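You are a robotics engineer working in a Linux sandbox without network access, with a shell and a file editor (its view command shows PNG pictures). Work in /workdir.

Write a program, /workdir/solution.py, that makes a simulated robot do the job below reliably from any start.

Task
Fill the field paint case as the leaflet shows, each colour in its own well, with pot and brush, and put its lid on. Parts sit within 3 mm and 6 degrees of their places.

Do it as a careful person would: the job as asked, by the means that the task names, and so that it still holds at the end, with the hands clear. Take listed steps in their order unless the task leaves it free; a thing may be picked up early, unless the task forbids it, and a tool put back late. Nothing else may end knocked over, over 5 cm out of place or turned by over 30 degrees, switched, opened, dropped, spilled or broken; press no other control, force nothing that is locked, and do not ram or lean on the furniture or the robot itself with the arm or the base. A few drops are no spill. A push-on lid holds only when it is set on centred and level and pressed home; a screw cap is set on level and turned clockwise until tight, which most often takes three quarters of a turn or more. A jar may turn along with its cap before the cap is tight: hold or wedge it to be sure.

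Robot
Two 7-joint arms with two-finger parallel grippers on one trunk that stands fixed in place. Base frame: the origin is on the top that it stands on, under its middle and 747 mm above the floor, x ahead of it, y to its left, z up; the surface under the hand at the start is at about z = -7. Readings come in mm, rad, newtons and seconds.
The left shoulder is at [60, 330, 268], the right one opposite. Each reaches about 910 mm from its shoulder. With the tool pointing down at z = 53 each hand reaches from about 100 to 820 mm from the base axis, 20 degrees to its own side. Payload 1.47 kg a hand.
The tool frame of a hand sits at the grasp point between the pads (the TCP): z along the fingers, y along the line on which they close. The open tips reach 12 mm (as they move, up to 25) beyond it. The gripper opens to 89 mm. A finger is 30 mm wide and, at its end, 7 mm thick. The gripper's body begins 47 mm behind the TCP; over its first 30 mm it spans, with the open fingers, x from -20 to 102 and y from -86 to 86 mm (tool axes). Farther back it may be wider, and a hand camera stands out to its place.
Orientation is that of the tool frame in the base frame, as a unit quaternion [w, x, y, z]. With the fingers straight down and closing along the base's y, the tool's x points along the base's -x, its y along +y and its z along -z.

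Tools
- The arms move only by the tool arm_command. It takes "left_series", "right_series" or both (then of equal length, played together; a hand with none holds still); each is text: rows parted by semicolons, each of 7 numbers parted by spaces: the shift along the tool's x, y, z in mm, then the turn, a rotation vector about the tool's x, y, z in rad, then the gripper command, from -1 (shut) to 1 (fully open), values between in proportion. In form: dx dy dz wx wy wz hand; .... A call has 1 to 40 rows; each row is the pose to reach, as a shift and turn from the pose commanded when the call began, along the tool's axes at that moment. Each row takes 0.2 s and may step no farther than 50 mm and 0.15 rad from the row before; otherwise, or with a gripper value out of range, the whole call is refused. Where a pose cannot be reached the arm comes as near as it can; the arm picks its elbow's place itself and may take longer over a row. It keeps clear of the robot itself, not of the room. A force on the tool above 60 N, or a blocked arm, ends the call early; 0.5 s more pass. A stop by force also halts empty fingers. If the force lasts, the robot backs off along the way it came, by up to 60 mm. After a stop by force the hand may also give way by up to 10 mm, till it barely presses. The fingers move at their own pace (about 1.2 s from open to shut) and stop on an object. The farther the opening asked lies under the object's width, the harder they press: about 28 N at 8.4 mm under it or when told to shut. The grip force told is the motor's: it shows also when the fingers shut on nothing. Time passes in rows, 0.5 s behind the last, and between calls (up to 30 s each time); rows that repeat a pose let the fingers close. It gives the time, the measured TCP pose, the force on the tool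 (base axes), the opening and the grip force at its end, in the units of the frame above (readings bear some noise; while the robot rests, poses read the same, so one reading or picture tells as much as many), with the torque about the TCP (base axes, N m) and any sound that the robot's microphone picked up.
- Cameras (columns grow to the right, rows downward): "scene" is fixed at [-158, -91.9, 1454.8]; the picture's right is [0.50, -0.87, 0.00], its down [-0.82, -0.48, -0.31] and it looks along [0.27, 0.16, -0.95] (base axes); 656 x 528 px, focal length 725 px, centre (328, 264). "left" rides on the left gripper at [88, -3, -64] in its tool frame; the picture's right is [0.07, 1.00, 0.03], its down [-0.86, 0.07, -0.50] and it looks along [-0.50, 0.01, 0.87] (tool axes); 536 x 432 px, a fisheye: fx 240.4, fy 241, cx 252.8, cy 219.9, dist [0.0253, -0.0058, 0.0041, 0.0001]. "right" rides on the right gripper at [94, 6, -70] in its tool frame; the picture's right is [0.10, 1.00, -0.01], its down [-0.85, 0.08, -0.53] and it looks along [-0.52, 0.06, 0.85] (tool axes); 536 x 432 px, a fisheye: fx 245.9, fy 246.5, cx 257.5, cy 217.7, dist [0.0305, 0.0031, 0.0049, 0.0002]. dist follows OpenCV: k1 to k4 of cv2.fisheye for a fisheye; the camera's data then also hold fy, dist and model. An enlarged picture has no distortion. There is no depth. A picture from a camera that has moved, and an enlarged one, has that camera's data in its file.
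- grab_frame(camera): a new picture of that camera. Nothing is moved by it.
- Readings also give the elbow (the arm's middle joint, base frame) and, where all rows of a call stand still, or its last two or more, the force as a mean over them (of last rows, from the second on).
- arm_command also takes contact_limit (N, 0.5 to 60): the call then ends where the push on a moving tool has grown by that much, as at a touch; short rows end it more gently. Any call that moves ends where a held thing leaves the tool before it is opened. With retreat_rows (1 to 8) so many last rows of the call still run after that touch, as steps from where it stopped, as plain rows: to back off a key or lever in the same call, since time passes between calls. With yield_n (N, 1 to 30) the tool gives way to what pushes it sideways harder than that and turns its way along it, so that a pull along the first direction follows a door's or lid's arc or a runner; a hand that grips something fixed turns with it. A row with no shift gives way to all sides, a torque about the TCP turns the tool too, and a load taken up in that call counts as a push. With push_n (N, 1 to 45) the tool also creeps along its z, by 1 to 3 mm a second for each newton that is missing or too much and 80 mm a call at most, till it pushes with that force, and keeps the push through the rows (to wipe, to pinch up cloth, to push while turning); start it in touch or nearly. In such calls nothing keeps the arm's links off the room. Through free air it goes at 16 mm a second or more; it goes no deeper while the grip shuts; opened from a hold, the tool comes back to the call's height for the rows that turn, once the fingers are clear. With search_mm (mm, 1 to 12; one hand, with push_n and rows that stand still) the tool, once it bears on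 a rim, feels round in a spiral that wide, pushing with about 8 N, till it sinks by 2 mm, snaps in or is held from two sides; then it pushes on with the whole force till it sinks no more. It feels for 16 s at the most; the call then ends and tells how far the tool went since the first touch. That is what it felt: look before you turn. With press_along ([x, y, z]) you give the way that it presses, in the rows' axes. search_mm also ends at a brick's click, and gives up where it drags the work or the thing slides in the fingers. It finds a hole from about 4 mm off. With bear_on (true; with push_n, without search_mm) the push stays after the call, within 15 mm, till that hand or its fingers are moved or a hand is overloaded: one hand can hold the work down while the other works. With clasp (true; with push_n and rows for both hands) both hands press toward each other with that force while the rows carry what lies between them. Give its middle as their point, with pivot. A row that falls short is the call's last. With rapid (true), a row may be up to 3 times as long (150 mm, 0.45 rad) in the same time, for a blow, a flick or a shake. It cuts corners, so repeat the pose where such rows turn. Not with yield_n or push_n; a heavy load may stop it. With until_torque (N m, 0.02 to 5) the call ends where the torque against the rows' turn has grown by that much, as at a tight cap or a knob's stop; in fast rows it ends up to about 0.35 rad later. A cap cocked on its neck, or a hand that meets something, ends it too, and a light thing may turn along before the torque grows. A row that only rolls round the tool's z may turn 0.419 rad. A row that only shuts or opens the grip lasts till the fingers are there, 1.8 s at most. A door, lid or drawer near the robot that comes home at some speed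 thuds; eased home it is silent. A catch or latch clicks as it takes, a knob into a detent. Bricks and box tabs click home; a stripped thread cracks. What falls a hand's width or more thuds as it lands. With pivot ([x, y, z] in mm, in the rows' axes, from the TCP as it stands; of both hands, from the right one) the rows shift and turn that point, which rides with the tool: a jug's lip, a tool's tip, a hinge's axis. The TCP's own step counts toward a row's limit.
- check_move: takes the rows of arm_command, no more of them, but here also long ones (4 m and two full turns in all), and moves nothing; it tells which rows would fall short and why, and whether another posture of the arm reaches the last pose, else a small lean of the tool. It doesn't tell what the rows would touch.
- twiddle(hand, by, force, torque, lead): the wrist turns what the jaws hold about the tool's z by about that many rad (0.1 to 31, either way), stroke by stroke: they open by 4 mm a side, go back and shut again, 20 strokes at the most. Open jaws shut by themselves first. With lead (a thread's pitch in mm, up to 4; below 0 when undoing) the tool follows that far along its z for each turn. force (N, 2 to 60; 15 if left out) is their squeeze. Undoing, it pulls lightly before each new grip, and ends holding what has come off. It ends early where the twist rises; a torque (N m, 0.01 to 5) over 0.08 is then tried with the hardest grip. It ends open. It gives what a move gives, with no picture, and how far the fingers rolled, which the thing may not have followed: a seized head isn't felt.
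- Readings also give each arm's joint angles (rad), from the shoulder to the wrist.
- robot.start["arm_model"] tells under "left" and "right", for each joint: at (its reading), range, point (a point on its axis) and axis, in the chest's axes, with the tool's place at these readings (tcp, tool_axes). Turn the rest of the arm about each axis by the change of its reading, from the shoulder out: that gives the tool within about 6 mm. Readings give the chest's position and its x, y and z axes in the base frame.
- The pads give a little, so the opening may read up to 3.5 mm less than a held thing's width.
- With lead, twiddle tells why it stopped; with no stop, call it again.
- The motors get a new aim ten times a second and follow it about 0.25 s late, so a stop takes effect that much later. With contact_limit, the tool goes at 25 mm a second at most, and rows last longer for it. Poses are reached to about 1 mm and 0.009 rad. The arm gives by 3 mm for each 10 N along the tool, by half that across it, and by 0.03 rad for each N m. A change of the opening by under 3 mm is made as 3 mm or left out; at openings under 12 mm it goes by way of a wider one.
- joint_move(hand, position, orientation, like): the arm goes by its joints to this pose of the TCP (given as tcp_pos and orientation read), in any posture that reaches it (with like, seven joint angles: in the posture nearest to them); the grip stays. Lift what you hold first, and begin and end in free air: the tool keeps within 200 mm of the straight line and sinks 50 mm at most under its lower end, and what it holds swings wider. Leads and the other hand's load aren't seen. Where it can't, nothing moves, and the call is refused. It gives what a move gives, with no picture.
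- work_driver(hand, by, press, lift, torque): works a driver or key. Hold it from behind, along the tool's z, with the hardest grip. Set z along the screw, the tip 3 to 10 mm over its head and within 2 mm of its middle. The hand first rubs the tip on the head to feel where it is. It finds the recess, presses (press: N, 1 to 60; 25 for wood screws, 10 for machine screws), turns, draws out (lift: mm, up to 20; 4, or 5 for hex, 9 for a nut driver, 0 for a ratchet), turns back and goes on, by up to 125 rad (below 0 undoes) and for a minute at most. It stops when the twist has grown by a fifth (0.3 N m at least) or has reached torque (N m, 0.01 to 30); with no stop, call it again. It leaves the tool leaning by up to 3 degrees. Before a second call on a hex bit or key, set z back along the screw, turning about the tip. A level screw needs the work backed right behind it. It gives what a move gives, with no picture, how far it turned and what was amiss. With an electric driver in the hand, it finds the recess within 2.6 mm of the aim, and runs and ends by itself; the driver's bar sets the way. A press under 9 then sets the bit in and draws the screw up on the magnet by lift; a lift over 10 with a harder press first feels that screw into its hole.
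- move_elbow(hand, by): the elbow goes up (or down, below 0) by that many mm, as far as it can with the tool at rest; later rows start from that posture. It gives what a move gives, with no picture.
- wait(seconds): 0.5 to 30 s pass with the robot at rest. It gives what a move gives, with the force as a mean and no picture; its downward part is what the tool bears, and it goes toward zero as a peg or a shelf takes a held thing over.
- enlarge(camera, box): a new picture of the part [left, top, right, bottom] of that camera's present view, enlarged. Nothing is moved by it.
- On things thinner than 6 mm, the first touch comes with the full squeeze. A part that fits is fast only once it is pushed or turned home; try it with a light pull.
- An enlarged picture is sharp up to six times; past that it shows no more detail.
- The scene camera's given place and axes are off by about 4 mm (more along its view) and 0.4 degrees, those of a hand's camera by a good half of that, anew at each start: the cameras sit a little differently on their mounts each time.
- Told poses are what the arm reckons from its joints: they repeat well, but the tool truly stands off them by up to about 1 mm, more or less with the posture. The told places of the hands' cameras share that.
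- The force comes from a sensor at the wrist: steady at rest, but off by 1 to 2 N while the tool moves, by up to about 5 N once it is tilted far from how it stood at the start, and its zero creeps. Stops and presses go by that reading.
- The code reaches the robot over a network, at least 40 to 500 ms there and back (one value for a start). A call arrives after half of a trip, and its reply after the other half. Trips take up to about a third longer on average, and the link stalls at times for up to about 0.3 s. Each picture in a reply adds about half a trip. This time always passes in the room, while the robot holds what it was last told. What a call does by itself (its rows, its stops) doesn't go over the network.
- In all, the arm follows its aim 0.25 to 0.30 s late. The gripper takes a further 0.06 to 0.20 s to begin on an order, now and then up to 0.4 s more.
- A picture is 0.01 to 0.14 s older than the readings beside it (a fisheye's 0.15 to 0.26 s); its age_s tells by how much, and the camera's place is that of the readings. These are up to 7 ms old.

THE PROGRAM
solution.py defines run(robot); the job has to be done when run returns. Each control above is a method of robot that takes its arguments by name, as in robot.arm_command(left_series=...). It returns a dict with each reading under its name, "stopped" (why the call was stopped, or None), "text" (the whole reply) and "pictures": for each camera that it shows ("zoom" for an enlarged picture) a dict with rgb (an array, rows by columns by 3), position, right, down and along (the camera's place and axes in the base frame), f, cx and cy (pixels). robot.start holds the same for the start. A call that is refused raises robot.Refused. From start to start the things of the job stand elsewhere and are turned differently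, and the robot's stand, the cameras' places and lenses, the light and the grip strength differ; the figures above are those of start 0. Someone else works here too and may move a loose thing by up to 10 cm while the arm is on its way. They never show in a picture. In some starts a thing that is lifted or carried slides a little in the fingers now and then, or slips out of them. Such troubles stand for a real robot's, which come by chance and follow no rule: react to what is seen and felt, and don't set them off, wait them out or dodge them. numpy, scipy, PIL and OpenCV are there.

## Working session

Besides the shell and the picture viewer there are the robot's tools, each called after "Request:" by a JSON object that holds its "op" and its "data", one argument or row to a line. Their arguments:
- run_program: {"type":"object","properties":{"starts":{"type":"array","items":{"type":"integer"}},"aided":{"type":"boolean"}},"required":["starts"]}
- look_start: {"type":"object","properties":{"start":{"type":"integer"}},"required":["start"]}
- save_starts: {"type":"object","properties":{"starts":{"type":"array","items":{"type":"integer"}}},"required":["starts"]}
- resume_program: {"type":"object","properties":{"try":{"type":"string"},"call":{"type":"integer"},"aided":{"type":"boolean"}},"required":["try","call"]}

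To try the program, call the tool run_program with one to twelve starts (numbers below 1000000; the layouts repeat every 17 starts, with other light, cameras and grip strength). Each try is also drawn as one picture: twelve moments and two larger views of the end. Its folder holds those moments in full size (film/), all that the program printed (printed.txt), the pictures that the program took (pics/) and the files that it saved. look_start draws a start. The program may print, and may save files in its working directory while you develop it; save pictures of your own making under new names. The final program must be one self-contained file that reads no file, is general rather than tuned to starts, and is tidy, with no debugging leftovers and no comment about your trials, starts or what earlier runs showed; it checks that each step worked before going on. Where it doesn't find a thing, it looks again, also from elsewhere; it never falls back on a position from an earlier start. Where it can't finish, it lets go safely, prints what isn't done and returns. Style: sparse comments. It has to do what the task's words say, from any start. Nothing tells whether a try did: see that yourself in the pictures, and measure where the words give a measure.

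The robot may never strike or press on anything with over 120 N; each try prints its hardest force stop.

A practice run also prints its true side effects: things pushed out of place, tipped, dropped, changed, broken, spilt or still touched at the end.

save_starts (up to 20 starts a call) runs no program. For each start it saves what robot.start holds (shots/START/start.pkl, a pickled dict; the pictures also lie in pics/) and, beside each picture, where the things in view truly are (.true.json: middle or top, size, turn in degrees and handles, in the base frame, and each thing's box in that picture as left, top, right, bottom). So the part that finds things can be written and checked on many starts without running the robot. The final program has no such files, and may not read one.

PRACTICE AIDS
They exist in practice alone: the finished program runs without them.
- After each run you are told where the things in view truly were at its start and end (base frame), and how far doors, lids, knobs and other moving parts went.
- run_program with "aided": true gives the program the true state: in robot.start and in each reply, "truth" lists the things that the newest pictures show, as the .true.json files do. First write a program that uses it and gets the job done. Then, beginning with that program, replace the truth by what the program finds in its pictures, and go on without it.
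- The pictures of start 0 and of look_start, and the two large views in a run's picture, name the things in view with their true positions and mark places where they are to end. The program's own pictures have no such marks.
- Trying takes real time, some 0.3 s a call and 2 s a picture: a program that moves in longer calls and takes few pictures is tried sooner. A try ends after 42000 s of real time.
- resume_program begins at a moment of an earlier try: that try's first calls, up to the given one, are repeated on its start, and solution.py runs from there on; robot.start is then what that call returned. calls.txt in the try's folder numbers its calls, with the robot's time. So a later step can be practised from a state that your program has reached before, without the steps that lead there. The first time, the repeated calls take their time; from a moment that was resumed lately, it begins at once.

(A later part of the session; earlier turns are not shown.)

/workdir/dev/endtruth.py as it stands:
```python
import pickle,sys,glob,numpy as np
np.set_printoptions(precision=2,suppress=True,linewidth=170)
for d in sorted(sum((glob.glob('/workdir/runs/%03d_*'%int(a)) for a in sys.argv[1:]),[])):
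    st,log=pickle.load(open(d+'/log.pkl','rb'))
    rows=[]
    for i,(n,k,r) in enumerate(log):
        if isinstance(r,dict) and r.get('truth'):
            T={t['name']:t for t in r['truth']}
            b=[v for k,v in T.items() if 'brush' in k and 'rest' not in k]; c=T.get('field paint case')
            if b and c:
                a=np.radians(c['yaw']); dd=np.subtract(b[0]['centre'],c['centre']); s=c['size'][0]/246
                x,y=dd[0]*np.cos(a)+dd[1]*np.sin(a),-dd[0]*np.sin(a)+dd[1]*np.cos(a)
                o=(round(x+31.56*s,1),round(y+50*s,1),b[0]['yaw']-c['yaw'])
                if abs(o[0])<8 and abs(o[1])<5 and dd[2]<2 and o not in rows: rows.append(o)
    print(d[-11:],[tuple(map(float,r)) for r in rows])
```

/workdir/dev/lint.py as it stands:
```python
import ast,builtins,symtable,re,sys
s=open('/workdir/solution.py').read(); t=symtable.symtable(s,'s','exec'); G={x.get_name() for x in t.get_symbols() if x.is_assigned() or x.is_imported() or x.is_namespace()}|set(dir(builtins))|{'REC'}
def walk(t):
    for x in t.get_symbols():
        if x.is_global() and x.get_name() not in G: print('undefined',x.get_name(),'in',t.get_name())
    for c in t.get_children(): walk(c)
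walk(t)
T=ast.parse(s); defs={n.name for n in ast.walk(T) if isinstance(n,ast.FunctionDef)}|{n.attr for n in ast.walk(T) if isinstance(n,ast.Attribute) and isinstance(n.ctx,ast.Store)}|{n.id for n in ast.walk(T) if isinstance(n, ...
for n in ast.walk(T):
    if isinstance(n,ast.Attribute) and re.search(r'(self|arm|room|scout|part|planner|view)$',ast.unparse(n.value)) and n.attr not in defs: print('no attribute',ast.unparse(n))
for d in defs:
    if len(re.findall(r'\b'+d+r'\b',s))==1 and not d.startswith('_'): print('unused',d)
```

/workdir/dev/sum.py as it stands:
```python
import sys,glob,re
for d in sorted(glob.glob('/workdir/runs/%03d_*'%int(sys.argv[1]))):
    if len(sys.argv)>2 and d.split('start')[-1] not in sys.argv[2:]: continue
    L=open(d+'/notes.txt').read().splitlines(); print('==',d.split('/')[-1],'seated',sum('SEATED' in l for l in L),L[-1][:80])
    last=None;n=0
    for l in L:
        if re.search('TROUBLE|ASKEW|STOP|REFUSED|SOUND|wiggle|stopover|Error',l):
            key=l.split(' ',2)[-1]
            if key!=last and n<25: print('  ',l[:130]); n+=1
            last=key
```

```bash
cd /workdir && cat src/i_job.py; cat dev/tail.py dev/build.sh
```

```text
# ---------------------------------------------------------------- the job

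class Job:
    def __init__(self, robot):
        self.room = Room([Arm(robot, "right"), Arm(robot, "left")])
        self.scout, self.planner = Scout(self.room), Planner(self.room)
        self.pans, self.taken_out = [], []
        self.corner_sides = np.array([(1, 1), (-1, -1), (1, -1), (-1, 1)], float)

    def insist(self, step, *arguments):
        """Do a step of the preparation; after trouble, find the case anew and start it over."""
        for _ in range(4):
            try:
                if self.room.case_in_doubt:
                    self.scout.find_case()
                return step(*arguments)
            except Trouble as trouble:
                self.recover(trouble)
                self.room.case_in_doubt = True
        raise GiveUp("the work place cannot be made out")

    def calibrate_both(self):
        room = self.room
        better, other = sorted(room.arms, key=lambda arm: abs(norm((room.case.p - arm.shoulder)[:2]) - 430))
        self.scout.calibrate(better)
        self.scout.calibrate(other, room.scale)

    def prepare(self):
        room, scout = self.room, self.scout
        self.insist(self.calibrate_both)
        colours, tip_to_pot = self.insist(scout.read_leaflet)
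        self.pans = [Pan(number, room.scale, colour) for number, colour in enumerate(colours)]
        room.parts = self.pans + [Brush(room.scale, tip_to_pot), Pot(room.scale), Lid(room.scale)]
        sightings = self.insist(scout.survey)
        costs = np.array([np.minimum(self.colour_costs(seen), 40) - 20 * seen.quality for seen in sightings]).reshape(-1, len(WELLS))
        for found, number in zip(*linear_sum_assignment(costs)):
            pan, seen = self.pans[number], sightings[found]
            scout.record(pan, seen)
            note("assign", pan.name, pan.pose.p, pan.pose.tilt, seen.quality, seen.colour, pan.colour)

    def colour_costs(self, seen):
        if seen.colour is None:
            return np.full(len(self.pans), 12.0)
        return colour_gaps([seen.colour], [pan.colour for pan in self.pans])[0]

    def could_be(self, part, seen):
        """Whether the sighting is of this part rather than of another pan."""
        if not isinstance(part, Pan):
            return True
        costs = self.colour_costs(seen)
        taken = any(norm(self.room.place(pan).p - seen.pose.p) < 8 for pan in self.pans if not pan.lost and pan is not part)
        return not taken and costs[self.pans.index(part)] < costs.min() + 4

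    def sighting(self, arm, part, give=NEARBY):
        return next((seen for seen in self.scout.examine(arm, part, part.pose, give) if self.could_be(part, seen)), None)

    def believe(self, part, seen):
        if seen is None:
            part.lost = True
            raise Trouble(f"the {part.name} is not where it was")
        self.scout.record(part, seen)

    def see(self, arm, part):
        """Look closely where the part should be."""
        self.believe(part, self.sighting(arm, part))

    def study(self, part):
        """Look at the part aslant, from as many sides as it takes."""
        looks = (self.sighting(arm, part) for arm in self.scout.aslant(part, part.pose.p))
        sightings = list(itertools.islice(filter(None, looks), part.looks))
        self.believe(part, part.crossed(sightings) if sightings else None)

    def search(self, part):
        """Look for a lost part, first near its last place, then over the whole table."""
        room, scout = self.room, self.scout
        last = (part.pose or room.case).at_height(room.board_top).p
        looks = [(np.maximum(last, [100, -2e3, -2e3]), look) for look in LOOKS]
        for second_look in (False, True):
            places = sorted(scout.table_places(second_look), key=lambda place: norm(place - last))
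            looks += [(place, LOOKS[second_look]) for place in places]
        for target, look in looks:
            for _, seen in scout.scan(target, [part], *look)[1]:
                seen = scout.cross_check(part, seen) if isinstance(part, Pan) else seen
                if seen and self.could_be(part, seen):
                    scout.record(part, seen)
                    return
                if seen and seen.colour is not None:
                    other = self.pans[self.colour_costs(seen).argmin()]
                    if other is not part and not other.seated:
                        scout.record(other, seen)
        raise GiveUp(f"the {part.name} is nowhere to be seen")

    def choose_grip(self, part):
        barred = []
        for grip in self.planner.grips_for(part):
            arm, tool = grip.arm, part.pose @ grip.tool
            if any(arm is other and tool.near(pose, 8, 8) for other, pose in barred):
                continue
            if self.room.route(arm, tool.backed(HOVER)):
                self.scout.park(self.room.other(arm))
                if all(arm.may_stand(pose, max(grip.width + 24, 50)) for pose in (tool, tool.backed(HOVER))):
                    return grip
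            note("no stand", arm.name, grip.cost)
            barred.append((arm, tool))
        part.failed_grips = []
        raise Cramped(f"there is no room to take the {part.name}")

    def make_room(self, part):
        """Take the nearest neighbour of a hemmed-in part away."""
        def gap(other):
            return clearance(blocks(other.boxes, self.room.place(other)), blocks(part.boxes, part.pose))

        others = [other for other in self.room.parts[:-1] if other is not part and not other.lost and gap(other) < 15]
        if others:
            other = min(others, key=gap)
            self.taken_out += [other] * other.seated
            other.pose, other.seated, other.felt_home = self.room.place(other), False, False
            self.set_down(self.pick(other))

    def pick(self, part):
        """Take the part; gives the arm that holds it, or None if it sits in its place already."""
        grip = self.choose_grip(part)
        arm, planned = grip.arm, part.pose
        note("grip", part.name, arm.name, grip.cost, grip.width, grip.spread, rel(Pose(R=FINGERS_DOWN), grip.tool))
        part.failed_grips.append((arm, planned @ grip.tool))
        arm.grip(max(grip.width + 24, 50))
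        if not self.scout.travel(arm, (planned @ grip.tool).backed(HOVER)):
            raise Trouble(f"there is no way to the {part.name}")
        if not (part.felt_home and part.near_seat(self.room.case, 6, 8)):
            self.see(arm, part)
        elif self.confirm(arm, part):
            return None
        if not planned.near(part.pose, 8, 8):
            part.failed_grips.pop()
            raise Trouble(f"the {part.name} lies otherwise than it seemed")
        tool = self.planner.corrected(part, grip, planned)
        if tool is None or not arm.can_follow([tool.backed(20), tool]):
            raise Trouble(f"the {arm.name} hand cannot get at the {part.name}")
        arm.opening, part.felt_home = grip.width + 2 * grip.spread, False
        arm.move(tool.backed(22), tool.backed(22))
        arm.approach(tool)
        arm.grip(0)
        note("gap", arm.gap, arm.force)
        if not part.thickness - 3.5 < arm.gap < grip.width + 3:
            arm.grip(grip.width + 2 * grip.spread)
            raise Trouble(f"the fingers missed the {part.name}")
        part.failed_grips.pop()
        arm.part, arm.held, arm.width = part, grip.tool.inv, grip.width
        arm.move(tool + 6 * Z, tool + HOVER * Z, mm=10)
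        return arm

    def see_held(self, arm):
        """Look how the part sits in the fingers. A hand that takes pans too deeply learns to stay higher."""
        part = arm.part
        arm.pause()
        view = arm.look(part.surroundings(arm.pose @ arm.held), masked=False)
        guess = view.tool @ arm.held
        seen = part.fit_held(view, guess, view.tool @ Pose((tip_reach(arm.width) - 4) * Z))
        note("held", part.name, seen.quality, rel(guess, part.like(seen.pose, guess)), arm.gap)
        if seen.quality > part.likely:
            arm.held = view.tool.inv @ part.like(seen.pose, guess)
            if isinstance(part, Pan):
                arm.overreach = np.clip(arm.overreach + np.clip((seen.pose.p - guess.p)[2] / 2, -0.5, 0.8), 0.0, 2.0)
        if arm.gap < part.thickness - 3.5:
            raise Trouble(f"the {part.name} has slipped out")
        return seen.quality > part.likely and abs(arm.gap - arm.width) < 3.5

    def let_go(self, arm, spread):
        arm.part.pose, arm.part = arm.pose @ arm.held, None
        arm.grip(arm.width + 2 * spread)
        arm.move(arm.aim.backed(10), arm.aim.backed(HOVER), mm=10)
        arm.grip(max(arm.width + 24, 50))

    def set_down(self, arm):
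        """Put the held part on a free spot of the board, to take it anew."""
        part = arm.part
        options = itertools.islice(self.planner.stopovers(arm, part, arm.held, arm.width), 4)
        tool = next((tool for tool in options if self.scout.travel(arm, tool + 45 * Z)), None)
        if tool is None:
            raise Trouble(f"there is no place to set the {part.name} down")
        note("stopover", tool.p, tool.tilt, (tool @ arm.held).tilt)
        arm.approach(tool + 6 * Z)
        arm.move(tool + -3 * Z, mm=1.5, contact_limit=3)
        part.stopovers[arm] += 1
        self.let_go(arm, 6.0)

    def seat(self, arm):
        """Carry the held part over its seat and put it in; tells whether it can go in as it is held."""
        room, part, steady = self.room, arm.part, False
        for _ in range(4):
            seating = self.planner.seating(arm, part, arm.held, arm.width)
            if seating is None:
                break
            place, held, case = room.case @ seating[1], arm.held, room.case
            hover = place @ held.inv @ Pose(part.vantage)
            there = arm.aim.near(hover, 12, 6)
            if steady and there:
                self.insert(arm, place)
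                return True
            if not (there or self.scout.travel(arm, hover)) or not self.see_held(arm):
                break
            self.scout.see_case(arm)
            steady = held.near(arm.held, 3, 4) and case.near(room.case, 6, 3)
        return False

    def choose_way_in(self, arm, place):
        """The corners take turns to go first, where the fingers have room by the walls."""
        def spare(way):
            fingers = np.concatenate([blocks(finger_boxes(arm.gap), pose) for pose in way])
            return clearance(fingers, self.room.case_walls(), 0.5)

        self.corner_sides = np.roll(self.corner_sides, 1, 0)
        ways = [[place @ pose @ arm.held.inv for pose in arm.part.way_in(sides)] for sides in self.corner_sides]
        ways.sort(key=spare, reverse=True)
        return next(filter(arm.can_follow, ways), ways[0])

    def insert(self, arm, place):
        part = arm.part
        entry, *path = self.choose_way_in(arm, place)

        def stands_out():
            foot = corners(part.low, part.high * [1, 1, 0] + part.low * Z)
            return ((place.inv @ arm.pose @ arm.held)(foot) - foot)[:, 2].mean()

        arm.approach(entry)
        arm.move(*path, mm=0.8, degrees=1.5)
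        note("insert", part.name, stands_out(), arm.force, rel(place, arm.pose @ arm.held))
        if stands_out() > 1.5:
            arm.move(*[place.spun(yaw) @ place.inv @ path[-1] for yaw in (2, -2, 0)], degrees=0.7)
            note("wiggle", stands_out(), arm.force, rel(place, arm.pose @ arm.held))
        if stands_out() > part.depth - 1.9:
            raise Trouble(f"the {part.name} did not go in")
        if part.push:
            arm.move(path[-1] + -0.7 * part.push * Z, mm=1.0, contact_limit=max(part.push - arm.force[2], 3.0))
            note("pressed", stands_out(), arm.force, arm.gap)
            arm.move(arm.aim.at_height(arm.pose.p[2]), mm=3.0)
        part.felt_home = True
        self.let_go(arm, 2.5)
        self.confirm(arm, part)

    def confirm(self, arm, part):
        """Look whether the part sits in its place."""
        if not isinstance(part, Lid):
            self.scout.see_case(arm)
        part.pose = part.like(self.room.case @ part.seat, part.pose)
        self.see(arm, part)
        part.seated = part.sits(self.room.case)
        note("SEATED" if part.seated else "ASKEW", part.name, rel(self.room.case @ part.seat, part.like(part.pose, self.room.case @ part.seat)))
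        return part.seated

    def recover(self, trouble):
        """Note what has left the fingers, and lift the hands clear."""
        print(f"Trying again: {trouble}")
        note("TROUBLE", str(trouble))
        for arm in self.room.arms:
            if arm.parked:
                continue
            with suppress(Trouble):
                arm.play([arm.aim] * 4)
            if arm.part and arm.gap < arm.part.thickness - 3.5:
                arm.part.pose, arm.part.lost, arm.part = arm.pose @ arm.held, True, None
            with suppress(Trouble):
                if not arm.back_out() and clearance(arm.body(arm.aim), self.room.keep_out(arm)) < 0:
                    arm.move(arm.aim + 25 * Z if arm.part else arm.aim.backed(25), mm=10)

    def try_once(self, part, look_first):
        room = self.room
        arm = room.carrier
        if room.case_in_doubt and not (arm and isinstance(part, Lid)):
            with suppress(Trouble):
                self.scout.find_case()
        if arm is None:
            if room.case_in_doubt:
                raise GiveUp("the case is nowhere to be seen")
            if part.lost:
                self.search(part)
                look_first = not isinstance(part, Pan)
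            if look_first:
                self.study(part)
            try:
                arm = self.pick(part)
            except Cramped:
                part.cramps += 1
                if part.cramps % 2 == 0:
                    self.make_room(part)
                part.lost = True
                raise
        if arm and (room.case_in_doubt or not self.seat(arm)):
            self.see_held(arm)
            self.set_down(arm)

    def put_in(self, part):
        try:
            for attempt in range(14):
                if part.seated:
                    return
                try:
                    self.try_once(part, attempt > 0 or isinstance(part, Brush))
                except Trouble as trouble:
                    self.recover(trouble)
        except GiveUp as reason:
            print(f"Leaving the {part.name} for now: {reason}")
        self.empty_hands()

    def empty_hands(self):
        arm = self.room.carrier
        with suppress(Trouble):
            if arm:
                self.set_down(arm)
        with suppress(Trouble):
            if arm and arm.part:
                arm.move(arm.aim.at_height(self.room.table_top), mm=4.0, contact_limit=3)
        with suppress(Trouble):
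            if arm and arm.part:
                self.let_go(arm, 3.0)

    def inspect(self, parts):
        """Look from above whether these parts still sit in their places."""
        room = self.room
        arm = self.scout.face(room.case.p, 190, pitches=(-10, 0, -20, 10, 20, -30))
        if arm is None:
            raise Trouble("no camera gets above the case")
        self.scout.see_case(arm)
        for part in parts:
            part.pose = room.place(part)
            seen = self.sighting(arm, part, RESTING)
            if seen:
                self.scout.record(part, seen)
            part.seated = bool(seen) and part.sits(room.case)
            note("inspect", part.name, "ok" if part.seated else "ASKEW", rel(room.case @ part.seat, part.like(part.pose, room.case @ part.seat)))

    def work(self):
        self.prepare()
        *contents, lid = self.room.parts
        for last_round in (False, False, False, True):
            for part in contents:
                self.put_in(part)
                while self.taken_out:
                    self.put_in(self.taken_out.pop())
            if not last_round:
                self.insist(self.inspect, [part for part in contents if part.seated])
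            if all(part.seated for part in contents):
                self.put_in(lid)
                return

    def finish(self):
        self.empty_hands()
        for arm in self.room.arms:
            with suppress(Trouble):
                self.scout.park(arm)
        missing = [part.name for part in self.room.parts if not part.seated]
        if not self.room.parts:
            print("Not done: nothing has been put into the case.")
        elif missing:
            print("Not done. Not in place: " + ", ".join(missing))
        else:
            print("Done: the case is filled and its lid is on.")


def run(robot):
    job = Job(robot)
    try:
        job.work()
    except (GiveUp, robot.Refused) as reason:
        print(f"Stopping: {reason}")
    finally:
        job.finish()


# ---- dev recorder
import pickle as _pk, time as _tm, traceback as _tb, resource as _rs
np.set_printoptions(precision=2, suppress=True, linewidth=170)
def rel(a, b):
    d = a.inv @ b; return np.r_[d.p, np.degrees(turn_vector(d.R))].round(1)
def note(*a):
    _print('#%d t%.0f' % (len(REC.log), REC.t), *['%.2f' % v if isinstance(v, float) else v for v in a], file=REC.notes, flush=True)
class Rec:
    def __init__(s, robot):
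        s._r = robot; s.start = robot.start; s.Refused = robot.Refused; s.log = []; s.truth = {}; s.t = 0; s._t(robot.start); s.notes = open('notes.txt', 'w')
    def _t(s, r):
        for t in r.get('truth') or []: s.truth[t['name']] = t
        s.t = r.get('t', s.t)
    def __getattr__(s, n):
        f = getattr(s._r, n)
        def g(**k):
            try: r = f(**k)
            except s.Refused as e:
                s.log.append((n, k, str(e))); note('REFUSED', n, e); raise
            s.log.append((n, k, {a: ({c: {x: y for x, y in p.items() if x != 'rgb'} for c, p in b.items()} if a == 'pictures' else b) for a, b in r.items()})); s._t(r)
            if r.get('stopped') and 'as was asked' not in r['stopped']: note('STOP', r['stopped'][:150])
            if n == 'check_move' and 'fall short' in r['text']: note('CHECK', r['text'][:200].replace('\n', ' '))
            for key in r:
                if 'leant' in key or 'sound' in key or 'heard' in key: note('SOUND', key, r[key])
            return r
        return g
_run = run
_print = print
def print(*a):
    if not str(a[0]).startswith('Trying'): _print(*a)
def run(robot):
    global REC
    REC = Rec(robot); t = _tm.time()
    try: _run(REC)
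    except Exception: note(_tb.format_exc()); print(_tb.format_exc()[-120:])
    finally:
        _pk.dump((dict(robot.start), REC.log), open('log.pkl', 'wb')); print('real %.0f s, cpu %.0f s, %d MB' % (_tm.time() - t, _tm.process_time(), _rs.getrusage(0).ru_maxrss / 1e3))
cd /workdir; cat src/*.py "$@" dev/tail.py > solution.py; python3 -m py_compile solution.py
python3 dev/lint.py
```

```bash
cd /workdir && ls runs | tail -8 && tail -30 runs/030_start15/notes.txt | cut -c1-200; cat dev/tt.py; cat dev/exp7.py dev/exp8.py
```

```text
029_start12
029_start3
029_start5
029_start8
030_start10
030_start15
030_start4
030_start6
#592 t743 gap 15.50 [0.8 0.8 0.6]
#596 t748 FORCED DROP lid [231.71 -11.72 128.21]
#597 t749 TROUBLE forced drop of lid
#603 t756 exam lid [229.46 -11.22  43.18] 0.92 2.98 [ 0. -0. -0.  0. -0.  0.]
#607 t761 exam lid [229.5  -11.22  43.17] 0.89 2.97 [  0.3   0.3   0.2   0.2  -0.  179.9]
#609 t761 grip lid right 7.36 15.84 8.00 [  0.   0. -29.   0.   0.  90.]
#615 t769 exam lid [229.83 -11.46  43.38] 0.91 3.05 [-0.3 -0.5  0.6 -0.1  0.2  0.1]
#619 t775 gap 15.80 [0.2 0.6 2.3]
#625 t780 held lid 0.69 [ 0.1 -0.2 -0.3  0.1 -0.1 -0.1] 15.80
#626 t780 case 0.63 [-0.8  0.1  0.1 -0.  -0.   0. ]
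#629 t790 insert lid 0.35 [0.5 0.7 0. ] [-0.1  0.3  0.4 -0.  -0.1  0.2]
#630 t796 pressed -3.45 [0.6 0.3 1.9] 15.50
#635 t802 exam lid [271.68  -8.18  39.29] 0.90 0.14 [-0.5  0.1  0.8 -0.1  0.1  0. ]
#635 t802 SEATED lid [-0.7  0.1  0.9  0.  -0.   0.1]
#637 t802 grip lid right 7.04 15.84 8.00 [  0.   0. -29.   0.   0.  90.]
#645 t809 exam lid [271.68  -8.18  39.29] 0.90 0.17 [-0.7  0.4  0.6 -0.1  0.2  0. ]
#649 t815 gap 15.50 [0.5 0.8 0.8]
#653 t819 FORCED DROP lid [231.78 -10.96 128.28]
#654 t821 TROUBLE forced drop of lid
#660 t828 exam lid [236.34  -9.5   43.16] 0.92 2.83 [-0.  0. -0.  0.  0.  0.]
#664 t833 exam lid [236.31  -9.53  43.14] 0.82 2.41 [ 0.1 -0.7 -0.   0.4  0.3 -0.1]
#666 t833 grip lid right 7.32 15.84 8.00 [  0.   0. -29.   0.   0.  90.]
#672 t840 exam lid [235.58  -9.64  43.16] 0.92 2.83 [ 0.3  0.9  0.7 -0.4 -0.1  0.2]
#676 t846 gap 15.80 [0.6 0.3 0.4]
#682 t850 held lid 0.73 [ 0.1 -0.3  0.1  0.1 -0.3 -0.1] 15.80
#683 t850 case 0.64 [-0.7  0.5 -0.2 -0.  -0.  -0. ]
#686 t861 insert lid 0.63 [ 0.4  0.9 -0.1] [ 0.5  0.3  0.6 -0.   0.   0.2]
#687 t866 pressed -3.17 [1.3 0.4 2.6] 15.80
#692 t872 exam lid [272.13  -7.47  39.1 ] 0.87 0.16 [  -0.7    0.3    0.9   -0.2   -0.2 -179.9]
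#692 t872 SEATED lid [-0.9  0.3  0.9  0.  -0.   0.1]
import pickle,sys
st,log=pickle.load(open(sys.argv[1]+'/log.pkl','rb')); a,b=int(sys.argv[2]),int(sys.argv[3])
last={}
for i,(n,k,r) in enumerate(log):
    if isinstance(r,dict):
        for t in r.get('truth') or []:
            if any(w in t['name'] for w in sys.argv[4:]):
                v={x:y for x,y in t.items() if x not in('name','box','boxes','camera')}
                if last.get(t['name'])!=v and a<=i+1<=b: print(i+1,t['name'][6:14],str(v)[:150])
                last[t['name']]=v

_rng = None
_glide = Arm.glide
def glide(self, poses, *onward):
    global _rng
    if _rng is None: _rng = np.random.default_rng(int(abs(self.rest_pose.p.sum()) * 100))
    part = self.part
    if part and onward and not getattr(part, 'dropped', False):
        path = steps(self.aim, [*poses, *onward], mm=35)
        if len(path) <= 38 and self.can_follow(path):
            part.dropped = True
            if isinstance(part, Pan) and _rng.random() < 0.55:
                return _glide(self, poses, *onward)
            k = max(1, int(len(path) * _rng.uniform(0.35, 1.0)))
            path += [path[-1]] * 2
            key = self.name + '_series'
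            text = self.series(path[:k], 0.001)[key] + ';' + self.series(path[k:k + 2], self.width + 10)[key]
            self.read(self.robot.arm_command(**{key: text})); self.aim = path[k + 1]
            note('FORCED DROP', part.name, path[k].p)
            self.grip(0)
            raise Trouble('forced drop of ' + part.name)
    return _glide(self, poses, *onward)
Arm.glide = glide

class Cap(BaseException): pass
_put = Job.put_in
def put_in(self, part):
    _put(self, part)
    if not part.seated: raise GiveUp('experiment ends at ' + part.name)
Job.put_in = put_in

def work(self):
    self.prepare()
    brush, pot, lid = self.room.parts[12:]
    for part in (brush, pot, lid):
        for again in range(3):
            part.dropped = False
            if part.seated: part.pose = self.room.place(part)
            part.seated = part.felt_home = False
            with suppress(GiveUp):
                self.put_in(part)
            if not part.seated: break
Job.work = work
```

Request:
{"op": "run_program", "data": {
  "starts": [40,41,42,43,44,45],
  "aided": true
}}

```text
start 40: the program ran to its end; ended at 901 s after 866 calls; force stops 0; side effects: none; picture: runs/031_start40/film.png
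truly, at the start (base frame, mm): large yellow paint pan middle [266.0, 201.0, 12.0], turned 113.0 degrees; large orange paint pan middle [206.0, -156.0, 12.0], turned 120.0 degrees; large red paint pan middle [149.0, 224.0, 2.0], turned -162.0 degrees; large pink paint pan middle [174.0, -10.0, 2.0], turned 100.0 degrees; large purple paint pan middle [399.0, 300.0, 12.0], turned -177.0 degrees; large blue paint pan middle [191.0, -296.0, 12.0], turned 123.0 degrees; large teal paint pan middle [380.0, 235.0, 12.0], turned 73.0 degrees; large green paint pan middle [117.0, -144.0, 2.0], turned -98.0 degrees; large beige paint pan middle [355.0, 327.0, 12.0], turned 118.0 degrees; large brown paint pan middle [130.0, 141.0, 2.0], turned 81.0 degrees; large grey paint pan middle [158.0, -100.0, 2.0], turned 157.0 degrees; large black paint pan middle [180.0, -251.0, 12.0], turned 76.0 degrees; steel water pot middle [557.0, 233.0, 17.0], turned 74.0 degrees; red travel brush middle [456.0, 96.0, 18.0], turned -100.0 degrees; paint case lid middle [392.0, -293.0, 21.0], turned -99.0 degrees; paint case leaflet middle [636.0, -73.0, 128.0], turned -99.0 degrees
truly, at the end (base frame, mm): large yellow paint pan middle [367.0, 105.0, 17.0], turned 79.0 degrees; large orange paint pan middle [361.0, 79.0, 17.0], turned 79.0 degrees; large red paint pan middle [356.0, 52.0, 17.0], turned -101.0 degrees; large pink paint pan middle [351.0, 25.0, 17.0], turned -101.0 degrees; large purple paint pan middle [346.0, -2.0, 17.0], turned 79.0 degrees; large blue paint pan middle [341.0, -29.0, 17.0], turned 79.0 degrees; large teal paint pan middle [316.0, 115.0, 17.0], turned 79.0 degrees; large green paint pan middle [311.0, 88.0, 17.0], turned -101.0 degrees; large beige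 paint pan middle [305.0, 61.0, 17.0], turned 80.0 degrees; large brown paint pan middle [300.0, 34.0, 17.0], turned 79.0 degrees; large grey paint pan middle [296.0, 7.0, 17.0], turned -101.0 degrees; large black paint pan middle [290.0, -19.0, 17.0], turned 79.0 degrees; steel water pot middle [306.0, -74.0, 21.0], turned 15.0 degrees; red travel brush middle [262.0, 56.0, 17.0], turned -101.0 degrees; paint case lid middle [306.0, 15.0, 43.0], turned -101.0 degrees; folded teal t-shirt middle [247.0, 711.0, 27.0], turned -99.0 degrees
Done: the case is filled and its lid is on.
real 948 s, cpu 60 s, 286 MB

start 41: the program ran to its end; ended at 1250 s after 1145 calls; force stops 0; side effects: none; picture: runs/031_start41/film.png
truly, at the start (base frame, mm): large yellow paint pan middle [250.0, -118.0, 14.0], turned -150.0 degrees; large orange paint pan middle [351.0, 185.0, 14.0], turned -164.0 degrees; large red paint pan middle [186.0, 141.0, 3.0], turned 89.0 degrees; large pink paint pan middle [34.0, -211.0, 3.0], turned 149.0 degrees; large purple paint pan middle [168.0, -264.0, 14.0], turned -35.0 degrees; large blue paint pan middle [333.0, 239.0, 14.0], turned 141.0 degrees; large teal paint pan middle [315.0, 348.0, 14.0], turned 84.0 degrees; large green paint pan middle [34.0, -105.0, 3.0], turned -78.0 degrees; large beige paint pan middle [89.0, -92.0, 3.0], turned -151.0 degrees; large brown paint pan middle [224.0, -277.0, 14.0], turned -140.0 degrees; large grey paint pan middle [425.0, 338.0, 14.0], turned -114.0 degrees; large black paint pan middle [278.0, 248.0, 14.0], turned -95.0 degrees; steel water pot middle [492.0, 179.0, 18.0], turned 5.0 degrees; red travel brush middle [438.0, 106.0, 19.0], turned -101.0 degrees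; paint case lid middle [360.0, -276.0, 22.0], turned -109.0 degrees; paint case leaflet middle [614.0, -66.0, 130.0], turned -101.0 degrees
truly, at the end (base frame, mm): large yellow paint pan middle [357.0, 116.0, 18.0], turned -102.0 degrees; large orange paint pan middle [352.0, 91.0, 18.0], turned 78.0 degrees; large red paint pan middle [347.0, 65.0, 18.0], turned 78.0 degrees; large pink paint pan middle [342.0, 39.0, 18.0], turned -102.0 degrees; large purple paint pan middle [336.0, 13.0, 18.0], turned -102.0 degrees; large blue paint pan middle [331.0, -12.0, 18.0], turned 78.0 degrees; large teal paint pan middle [309.0, 126.0, 18.0], turned 79.0 degrees; large green paint pan middle [303.0, 101.0, 18.0], turned -102.0 degrees; large beige paint pan middle [299.0, 75.0, 18.0], turned -102.0 degrees; large brown paint pan middle [293.0, 49.0, 18.0], turned 78.0 degrees; large grey paint pan middle [288.0, 23.0, 18.0], turned -102.0 degrees; large black paint pan middle [283.0, -2.0, 18.0], turned -101.0 degrees; steel water pot middle [297.0, -55.0, 22.0], turned -105.0 degrees; red travel brush middle [256.0, 70.0, 18.0], turned -102.0 degrees; paint case lid middle [298.0, 31.0, 43.0], turned -102.0 degrees; folded teal t-shirt middle [242.0, 729.0, 29.0], turned -100.0 degrees
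Done: the case is filled and its lid is on.
real 1284 s, cpu 79 s, 278 MB

start 42: the program ran to its end; ended at 960 s after 846 calls; force stops 0; side effects: none; picture: runs/031_start42/film.png
truly, at the start (base frame, mm): large yellow paint pan middle [169.0, 200.0, 1.0], turned 5.0 degrees; large orange paint pan middle [207.0, 142.0, 1.0], turned -131.0 degrees; large red paint pan middle [448.0, 385.0, 11.0], turned 105.0 degrees; large pink paint pan middle [309.0, 310.0, 11.0], turned 75.0 degrees; large purple paint pan middle [179.0, 13.0, 1.0], turned 177.0 degrees; large blue paint pan middle [394.0, 353.0, 11.0], turned -106.0 degrees; large teal paint pan middle [210.0, -182.0, 11.0], turned -95.0 degrees; large green paint pan middle [85.0, -21.0, 1.0], turned -162.0 degrees; large beige paint pan middle [135.0, -31.0, 1.0], turned -154.0 degrees; large brown paint pan middle [212.0, -280.0, 11.0], turned -110.0 degrees; large grey paint pan middle [302.0, 258.0, 11.0], turned 1.0 degrees; large black paint pan middle [207.0, 316.0, 1.0], turned 122.0 degrees; steel water pot middle [496.0, 349.0, 15.0], turned 107.0 degrees; red travel brush middle [471.0, 148.0, 16.0], turned 77.0 degrees; paint case lid middle [377.0, -257.0, 20.0], turned 78.0 degrees; paint work board middle [374.0, 28.0, 5.0], turned -103.0 degrees
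truly, at the end (base frame, mm): large yellow paint pan middle [379.0, 163.0, 16.0], turned -103.0 degrees; large orange paint pan middle [373.0, 138.0, 16.0], turned -103.0 degrees; large red paint pan middle [367.0, 112.0, 16.0], turned 77.0 degrees; large pink paint pan middle [361.0, 85.0, 16.0], turned -103.0 degrees; large purple paint pan middle [355.0, 59.0, 16.0], turned -103.0 degrees; large blue paint pan middle [349.0, 33.0, 16.0], turned 76.0 degrees; large teal paint pan middle [330.0, 175.0, 16.0], turned -103.0 degrees; large green paint pan middle [324.0, 149.0, 16.0], turned -103.0 degrees; large beige paint pan middle [318.0, 123.0, 16.0], turned -103.0 degrees; large brown paint pan middle [311.0, 97.0, 16.0], turned -103.0 degrees; large grey paint pan middle [306.0, 70.0, 16.0], turned -103.0 degrees; large black paint pan middle [300.0, 45.0, 16.0], turned -102.0 degrees; steel water pot middle [312.0, -9.0, 20.0], turned 36.0 degrees; red travel brush middle [275.0, 119.0, 16.0], turned -103.0 degrees; paint case lid middle [317.0, 77.0, 41.0], turned 77.0 degrees; folded teal t-shirt middle [297.0, 776.0, 26.0], turned -102.0 degrees
Done: the case is filled and its lid is on.
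real 971 s, cpu 55 s, 281 MB

start 43: the program ran to its end; ended at 855 s after 793 calls; force stops 0; side effects: none; picture: runs/031_start43/film.png
truly, at the start (base frame, mm): large yellow paint pan middle [295.0, 202.0, 8.0], turned 98.0 degrees; large orange paint pan middle [62.0, -177.0, -2.0], turned 11.0 degrees; large red paint pan middle [64.0, 110.0, -2.0], turned 108.0 degrees; large pink paint pan middle [199.0, -242.0, 8.0], turned -58.0 degrees; large purple paint pan middle [236.0, 178.0, 8.0], turned 178.0 degrees; large blue paint pan middle [244.0, 387.0, -2.0], turned -71.0 degrees; large teal paint pan middle [228.0, -296.0, 8.0], turned 100.0 degrees; large green paint pan middle [123.0, -183.0, -2.0], turned -142.0 degrees; large beige paint pan middle [154.0, 50.0, -2.0], turned 159.0 degrees; large brown paint pan middle [247.0, -193.0, 8.0], turned -177.0 degrees; large grey paint pan middle [338.0, 236.0, 8.0], turned 30.0 degrees; large black paint pan middle [360.0, 294.0, 8.0], turned -19.0 degrees; steel water pot middle [464.0, 291.0, 12.0], turned 141.0 degrees; red travel brush middle [410.0, 112.0, 13.0], turned 88.0 degrees; paint case lid middle [392.0, -278.0, 17.0], turned 94.0 degrees; paint case leaflet middle [610.0, -33.0, 124.0], turned -92.0 degrees
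truly, at the end (base frame, mm): large yellow paint pan middle [324.0, 112.0, 13.0], turned 88.0 degrees; large orange paint pan middle [323.0, 86.0, 13.0], turned 88.0 degrees; large red paint pan middle [322.0, 59.0, 13.0], turned -92.0 degrees; large pink paint pan middle [321.0, 33.0, 13.0], turned -92.0 degrees; large purple paint pan middle [320.0, 6.0, 13.0], turned 88.0 degrees; large blue paint pan middle [319.0, -20.0, 13.0], turned 88.0 degrees; large teal paint pan middle [275.0, 113.0, 13.0], turned 88.0 degrees; large green paint pan middle [273.0, 87.0, 13.0], turned -92.0 degrees; large beige paint pan middle [273.0, 61.0, 13.0], turned 88.0 degrees; large brown paint pan middle [272.0, 35.0, 13.0], turned -92.0 degrees; large grey paint pan middle [270.0, 8.0, 13.0], turned -92.0 degrees; large black paint pan middle [269.0, -18.0, 13.0], turned -92.0 degrees; steel water pot middle [292.0, -69.0, 17.0], turned 76.0 degrees; red travel brush middle [231.0, 48.0, 12.0], turned -92.0 degrees; paint case lid middle [279.0, 17.0, 37.0], turned 88.0 degrees; teal t-shirt middle [392.0, 576.0, 22.0], its own corners (two of the hem, then the upper outer ends) [[316.0, 601.0, -7.0], [380.0, 548.0, -4.0], [376.0, 492.0, -7.0], [341.0, 668.0, -7.0]], the middle of its top edge [489.0, 548.0, 1.0], 18% lying open
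Done: the case is filled and its lid is on.
real 904 s, cpu 52 s, 296 MB

start 44: the program ran to its end; ended at 851 s after 866 calls; force stops 0; side effects: none; picture: runs/031_start44/film.png
truly, at the start (base frame, mm): large yellow paint pan middle [271.0, -120.0, 15.0], turned -58.0 degrees; large orange paint pan middle [168.0, 7.0, 10.0], turned 39.0 degrees; large red paint pan middle [452.0, 368.0, 15.0], turned 148.0 degrees; large pink paint pan middle [223.0, -92.0, 15.0], turned -116.0 degrees; large purple paint pan middle [196.0, -221.0, 15.0], turned -177.0 degrees; large blue paint pan middle [202.0, -27.0, 15.0], turned -138.0 degrees; large teal paint pan middle [165.0, 261.0, 4.0], turned -125.0 degrees; large green paint pan middle [72.0, -48.0, 4.0], turned -45.0 degrees; large beige paint pan middle [466.0, 443.0, 15.0], turned 121.0 degrees; large brown paint pan middle [404.0, 468.0, 15.0], turned 74.0 degrees; large grey paint pan middle [303.0, 490.0, 15.0], turned 20.0 degrees; large black paint pan middle [210.0, 328.0, 4.0], turned -84.0 degrees; steel water pot middle [529.0, 361.0, 19.0], turned -61.0 degrees; red travel brush middle [464.0, 207.0, 21.0], turned -102.0 degrees; paint case lid middle [388.0, -183.0, 24.0], turned 78.0 degrees; paint case leaflet middle [633.0, 26.0, 131.0], turned -102.0 degrees
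truly, at the end (base frame, mm): large yellow paint pan middle [370.0, 222.0, 20.0], turned -102.0 degrees; large orange paint pan middle [364.0, 195.0, 20.0], turned 78.0 degrees; large red paint pan middle [358.0, 168.0, 20.0], turned 78.0 degrees; large pink paint pan middle [353.0, 141.0, 20.0], turned -102.0 degrees; large purple paint pan middle [347.0, 114.0, 20.0], turned 78.0 degrees; large blue paint pan middle [341.0, 87.0, 20.0], turned -102.0 degrees; large teal paint pan middle [319.0, 233.0, 20.0], turned 78.0 degrees; large green paint pan middle [313.0, 206.0, 20.0], turned -102.0 degrees; large beige paint pan middle [307.0, 179.0, 20.0], turned 78.0 degrees; large brown paint pan middle [302.0, 152.0, 20.0], turned 78.0 degrees; large grey paint pan middle [296.0, 125.0, 20.0], turned -102.0 degrees; large black paint pan middle [290.0, 98.0, 20.0], turned -102.0 degrees; steel water pot middle [305.0, 42.0, 24.0], turned -175.0 degrees; red travel brush middle [263.0, 174.0, 20.0], turned -102.0 degrees; paint case lid middle [308.0, 131.0, 46.0], turned 78.0 degrees; folded teal t-shirt middle [272.0, 827.0, 29.0], turned -101.0 degrees
Done: the case is filled and its lid is on.
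real 914 s, cpu 59 s, 280 MB

start 45: the program ran to its end; ended at 913 s after 832 calls; force stops 0; side effects: none; picture: runs/031_start45/film.png
truly, at the start (base frame, mm): large yellow paint pan middle [258.0, -123.0, 15.0], turned -28.0 degrees; large orange paint pan middle [323.0, 269.0, 15.0], turned -173.0 degrees; large red paint pan middle [264.0, -351.0, 15.0], turned -72.0 degrees; large pink paint pan middle [156.0, 25.0, 5.0], turned 89.0 degrees; large purple paint pan middle [283.0, 210.0, 15.0], turned 139.0 degrees; large blue paint pan middle [201.0, -316.0, 15.0], turned 40.0 degrees; large teal paint pan middle [42.0, 128.0, 5.0], turned -157.0 degrees; large green paint pan middle [192.0, -179.0, 15.0], turned 160.0 degrees; large beige paint pan middle [46.0, -167.0, 5.0], turned -171.0 degrees; large brown paint pan middle [269.0, 307.0, 15.0], turned -23.0 degrees; large grey paint pan middle [379.0, 367.0, 15.0], turned -67.0 degrees; large black paint pan middle [104.0, 135.0, 5.0], turned -32.0 degrees; steel water pot middle [475.0, 297.0, 19.0], turned 50.0 degrees; red travel brush middle [419.0, 139.0, 20.0], turned -93.0 degrees; paint case lid middle [407.0, -246.0, 24.0], turned 87.0 degrees; paint case leaflet middle [617.0, -9.0, 131.0], turned -93.0 degrees
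truly, at the end (base frame, mm): large yellow paint pan middle [326.0, 138.0, 20.0], turned 88.0 degrees; large orange paint pan middle [325.0, 111.0, 20.0], turned 88.0 degrees; large red paint pan middle [324.0, 84.0, 20.0], turned -92.0 degrees; large pink paint pan middle [323.0, 58.0, 20.0], turned 87.0 degrees; large purple paint pan middle [322.0, 31.0, 20.0], turned 88.0 degrees; large blue paint pan middle [321.0, 4.0, 20.0], turned -92.0 degrees; large teal paint pan middle [276.0, 140.0, 20.0], turned -92.0 degrees; large green paint pan middle [275.0, 113.0, 20.0], turned 88.0 degrees; large beige paint pan middle [274.0, 87.0, 20.0], turned -92.0 degrees; large brown paint pan middle [273.0, 60.0, 20.0], turned -92.0 degrees; large grey paint pan middle [271.0, 33.0, 20.0], turned -92.0 degrees; large black paint pan middle [270.0, 6.0, 20.0], turned -91.0 degrees; steel water pot middle [293.0, -44.0, 24.0], turned -9.0 degrees; red travel brush middle [232.0, 76.0, 20.0], turned -92.0 degrees; paint case lid middle [281.0, 41.0, 45.0], turned 88.0 degrees; folded teal t-shirt middle [133.0, 724.0, 30.0], turned -91.0 degrees
Done: the case is filled and its lid is on.
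real 933 s, cpu 49 s, 280 MB
```

```bash
cd /workdir; cp solution.py dev/sol_031.py; cp -r src dev/src_031; python3 dev/sum.py 031 | cut -c1-190; python3 dev/endtruth.py 031
```

```text
== 031_start40 seated 15 #862 t896 SEATED lid [-0.1 -0.4  0.2 -0.  -0.   0.1]
   #272 t250 stopover [281.02 215.15  36.33] 160.00 0.52
   #410 t399 TROUBLE the pan 6 is not where it was
   #453 t451 stopover [ 235.72 -309.96   32.42] 180.00 0.53
   #697 t724 stopover [ 264.96 -164.9    37.47] 162.00 0.97
== 031_start41 seated 15 #1141 t1243 SEATED lid [-1.   0.1  0.4 -0.  -0.   0.1]
   #302 t314 STOP stopped in row 9 (left hand): the held thing left the tool; the commanded pose is now the measured one
   #302 t314 TROUBLE stopped in row 9 (left hand): the held thing left the tool; the commanded pose is now the measured one
   #337 t352 stopover [ 407.92 -100.26   39.79] 164.00 178.45
   #356 t372 TROUBLE the pan 4 lies otherwise than it seemed
   #543 t561 TROUBLE the left hand cannot get at the pan 5
   #608 t622 stopover [ 211.87 -194.49   41.  ] 160.00 9.77
   #979 t1045 TROUBLE the pan 4 lies otherwise than it seemed
   #1008 t1089 STOP stopped in row 40 (left hand): the held thing left the tool; the commanded pose is now the measured one
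   #1008 t1089 TROUBLE stopped in row 40 (left hand): the held thing left the tool; the commanded pose is now the measured one
   #1043 t1131 STOP stopped in row 4 (left hand): the held thing left the tool; the commanded pose is now the measured one
   #1043 t1131 TROUBLE stopped in row 4 (left hand): the held thing left the tool; the commanded pose is now the measured one
== 031_start42 seated 15 #842 t954 SEATED lid [-0.  -0.1  0.4 -0.   0.   0. ]
   #203 t208 wiggle 2.19 [-0.2 -2.4  3.6] [-0.4 -0.6  2.2 -0.5  0.1 -0.2]
   #203 t208 TROUBLE the pan 1 did not go in
   #213 t216 stopover [372.49 250.34  33.98] 172.00 0.56
   #475 t527 stopover [249.62 -85.57  34.44] 168.00 0.86
   #626 t703 TROUBLE there is no way to the pan 12
   #657 t740 stopover [330.67 292.32  37.05] 160.00 1.12
   #719 t813 TROUBLE the brush lies otherwise than it seemed
== 031_start43 seated 15 #789 t849 SEATED lid [-1.  -0.4  0.7 -0.  -0.   0. ]
   #242 t224 stopover [ 410.54 -101.42   32.39] 162.00 0.11
   #490 t519 stopover [ 228.05 -266.38   31.72] 170.00 0.24
== 031_start44 seated 15 #862 t846 SEATED lid [ 0.2  0.1  1.  -0.  -0.   0. ]
   #16 t14 REFUSED joint_move it found no way there; nothing moved
   #410 t402 stopover [342.67 316.32  39.7 ] 160.00 0.33
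   #432 t426 TROUBLE the pan 7 is not where it was
   #643 t636 stopover [342.31 316.32  39.6 ] 160.00 0.58
   #742 t733 STOP stopped in row 7 (left hand): the held thing left the tool; the commanded pose is now the measured one
   #742 t733 TROUBLE stopped in row 7 (left hand): the held thing left the tool; the commanded pose is now the measured one
   #770 t758 STOP stopped in row 14 (left hand): the held thing left the tool; the commanded pose is now the measured one
   #770 t758 TROUBLE stopped in row 14 (left hand): the held thing left the tool; the commanded pose is now the measured one
== 031_start45 seated 15 #828 t907 SEATED lid [ 0.6 -0.1  0.9 -0.  -0.   0. ]
   #256 t256 wiggle -0.23 [ 0.6 -0.4  0.1] [-0.3  0.1 -0.2  0.2  0.2 -0.2]
   #276 t279 TROUBLE the pan 4 lies otherwise than it seemed
   #495 t532 stopover [ 238.12 -167.28   38.71] 162.00 0.67
   #617 t678 TROUBLE the pan 12 is not where it was
   #660 t725 stopover [ 241.89 -149.14   39.  ] 168.00 0.37
031_start40 [(-0.2, 0.4, 0.0), (0.7, 0.6, 0.0), (0.9, -0.4, 0.0)]
031_start41 [(0.8, -0.0, 0.0), (0.0, -1.2, 0.0), (-0.2, -0.2, 0.0), (1.0, -1.0, 0.0)]
031_start42 [(1.5, -0.7, 0.0), (1.3, 0.3, 0.0), (0.3, 0.0, 0.0)]
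031_start43 [(1.1, 0.7, 0.0), (1.2, -0.3, 0.0)]
031_start44 [(0.9, 0.3, 0.0), (-0.1, 0.1, 1.0), (-0.1, 0.1, 0.0), (1.1, -0.7, 0.0)]
031_start45 [(-1.5, 0.2, 0.0), (-1.4, -0.8, 0.0), (-0.5, 0.2, 0.0)]
```

```bash
cd /workdir && grep -n "pot" runs/030_start15/notes.txt | cut -c1-160 | head -60
```

```text
16:#100 t128 exam pot [358.38 241.8   17.84] 0.84 0.21 [-0.2 -0.1  0.1  0.5  0.3 -0. ]
129:#346 t408 grip pot left 3.95 39.65 8.00 [   0.     0.   -19.9   -0.    -0.  -180. ]
130:#354 t418 exam pot [358.22 241.67  17.69] 0.85 0.35 [ 1.5 -0.1  1.7 -0.1  0.3 -1.4]
132:#362 t431 FORCED DROP pot [353.51  12.04  87.38]
133:#363 t434 TROUBLE forced drop of pot
134:#378 t454 exam pot [387.5   32.19  64.52] 0.34 7.13 [ 0.9 -0.5 -2.3 -4.3 -2.  -8.4]
135:#397 t482 exam pot [ 223.35 -208.38   18.7 ] 0.35 1.46 [  1.9  -0.2  -6.3  -7.6 -10.3   5.1]
136:#398 t482 exam pot [ 114.4  -214.63   -8.58] 0.23 13.52 [ 3.   2.7  4.3  0.2 -3.5 13.8]
137:#412 t504 exam pot [ 311.52 -330.46   19.3 ] 0.34 26.74 [ 0.2 -0.2 -0.2 -2.1 -3.3  1.7]
138:#413 t504 exam pot [ 213.23 -354.06  -36.89] 0.31 14.69 [  9.9  -7.7  12.6  -2.3 -11.  -18.9]
139:#448 t557 exam pot [ 303.09 -333.55   -8.66] 0.34 5.07 [ -6.1  13.2  13.2 -14.5 -14.   -9.7]
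```

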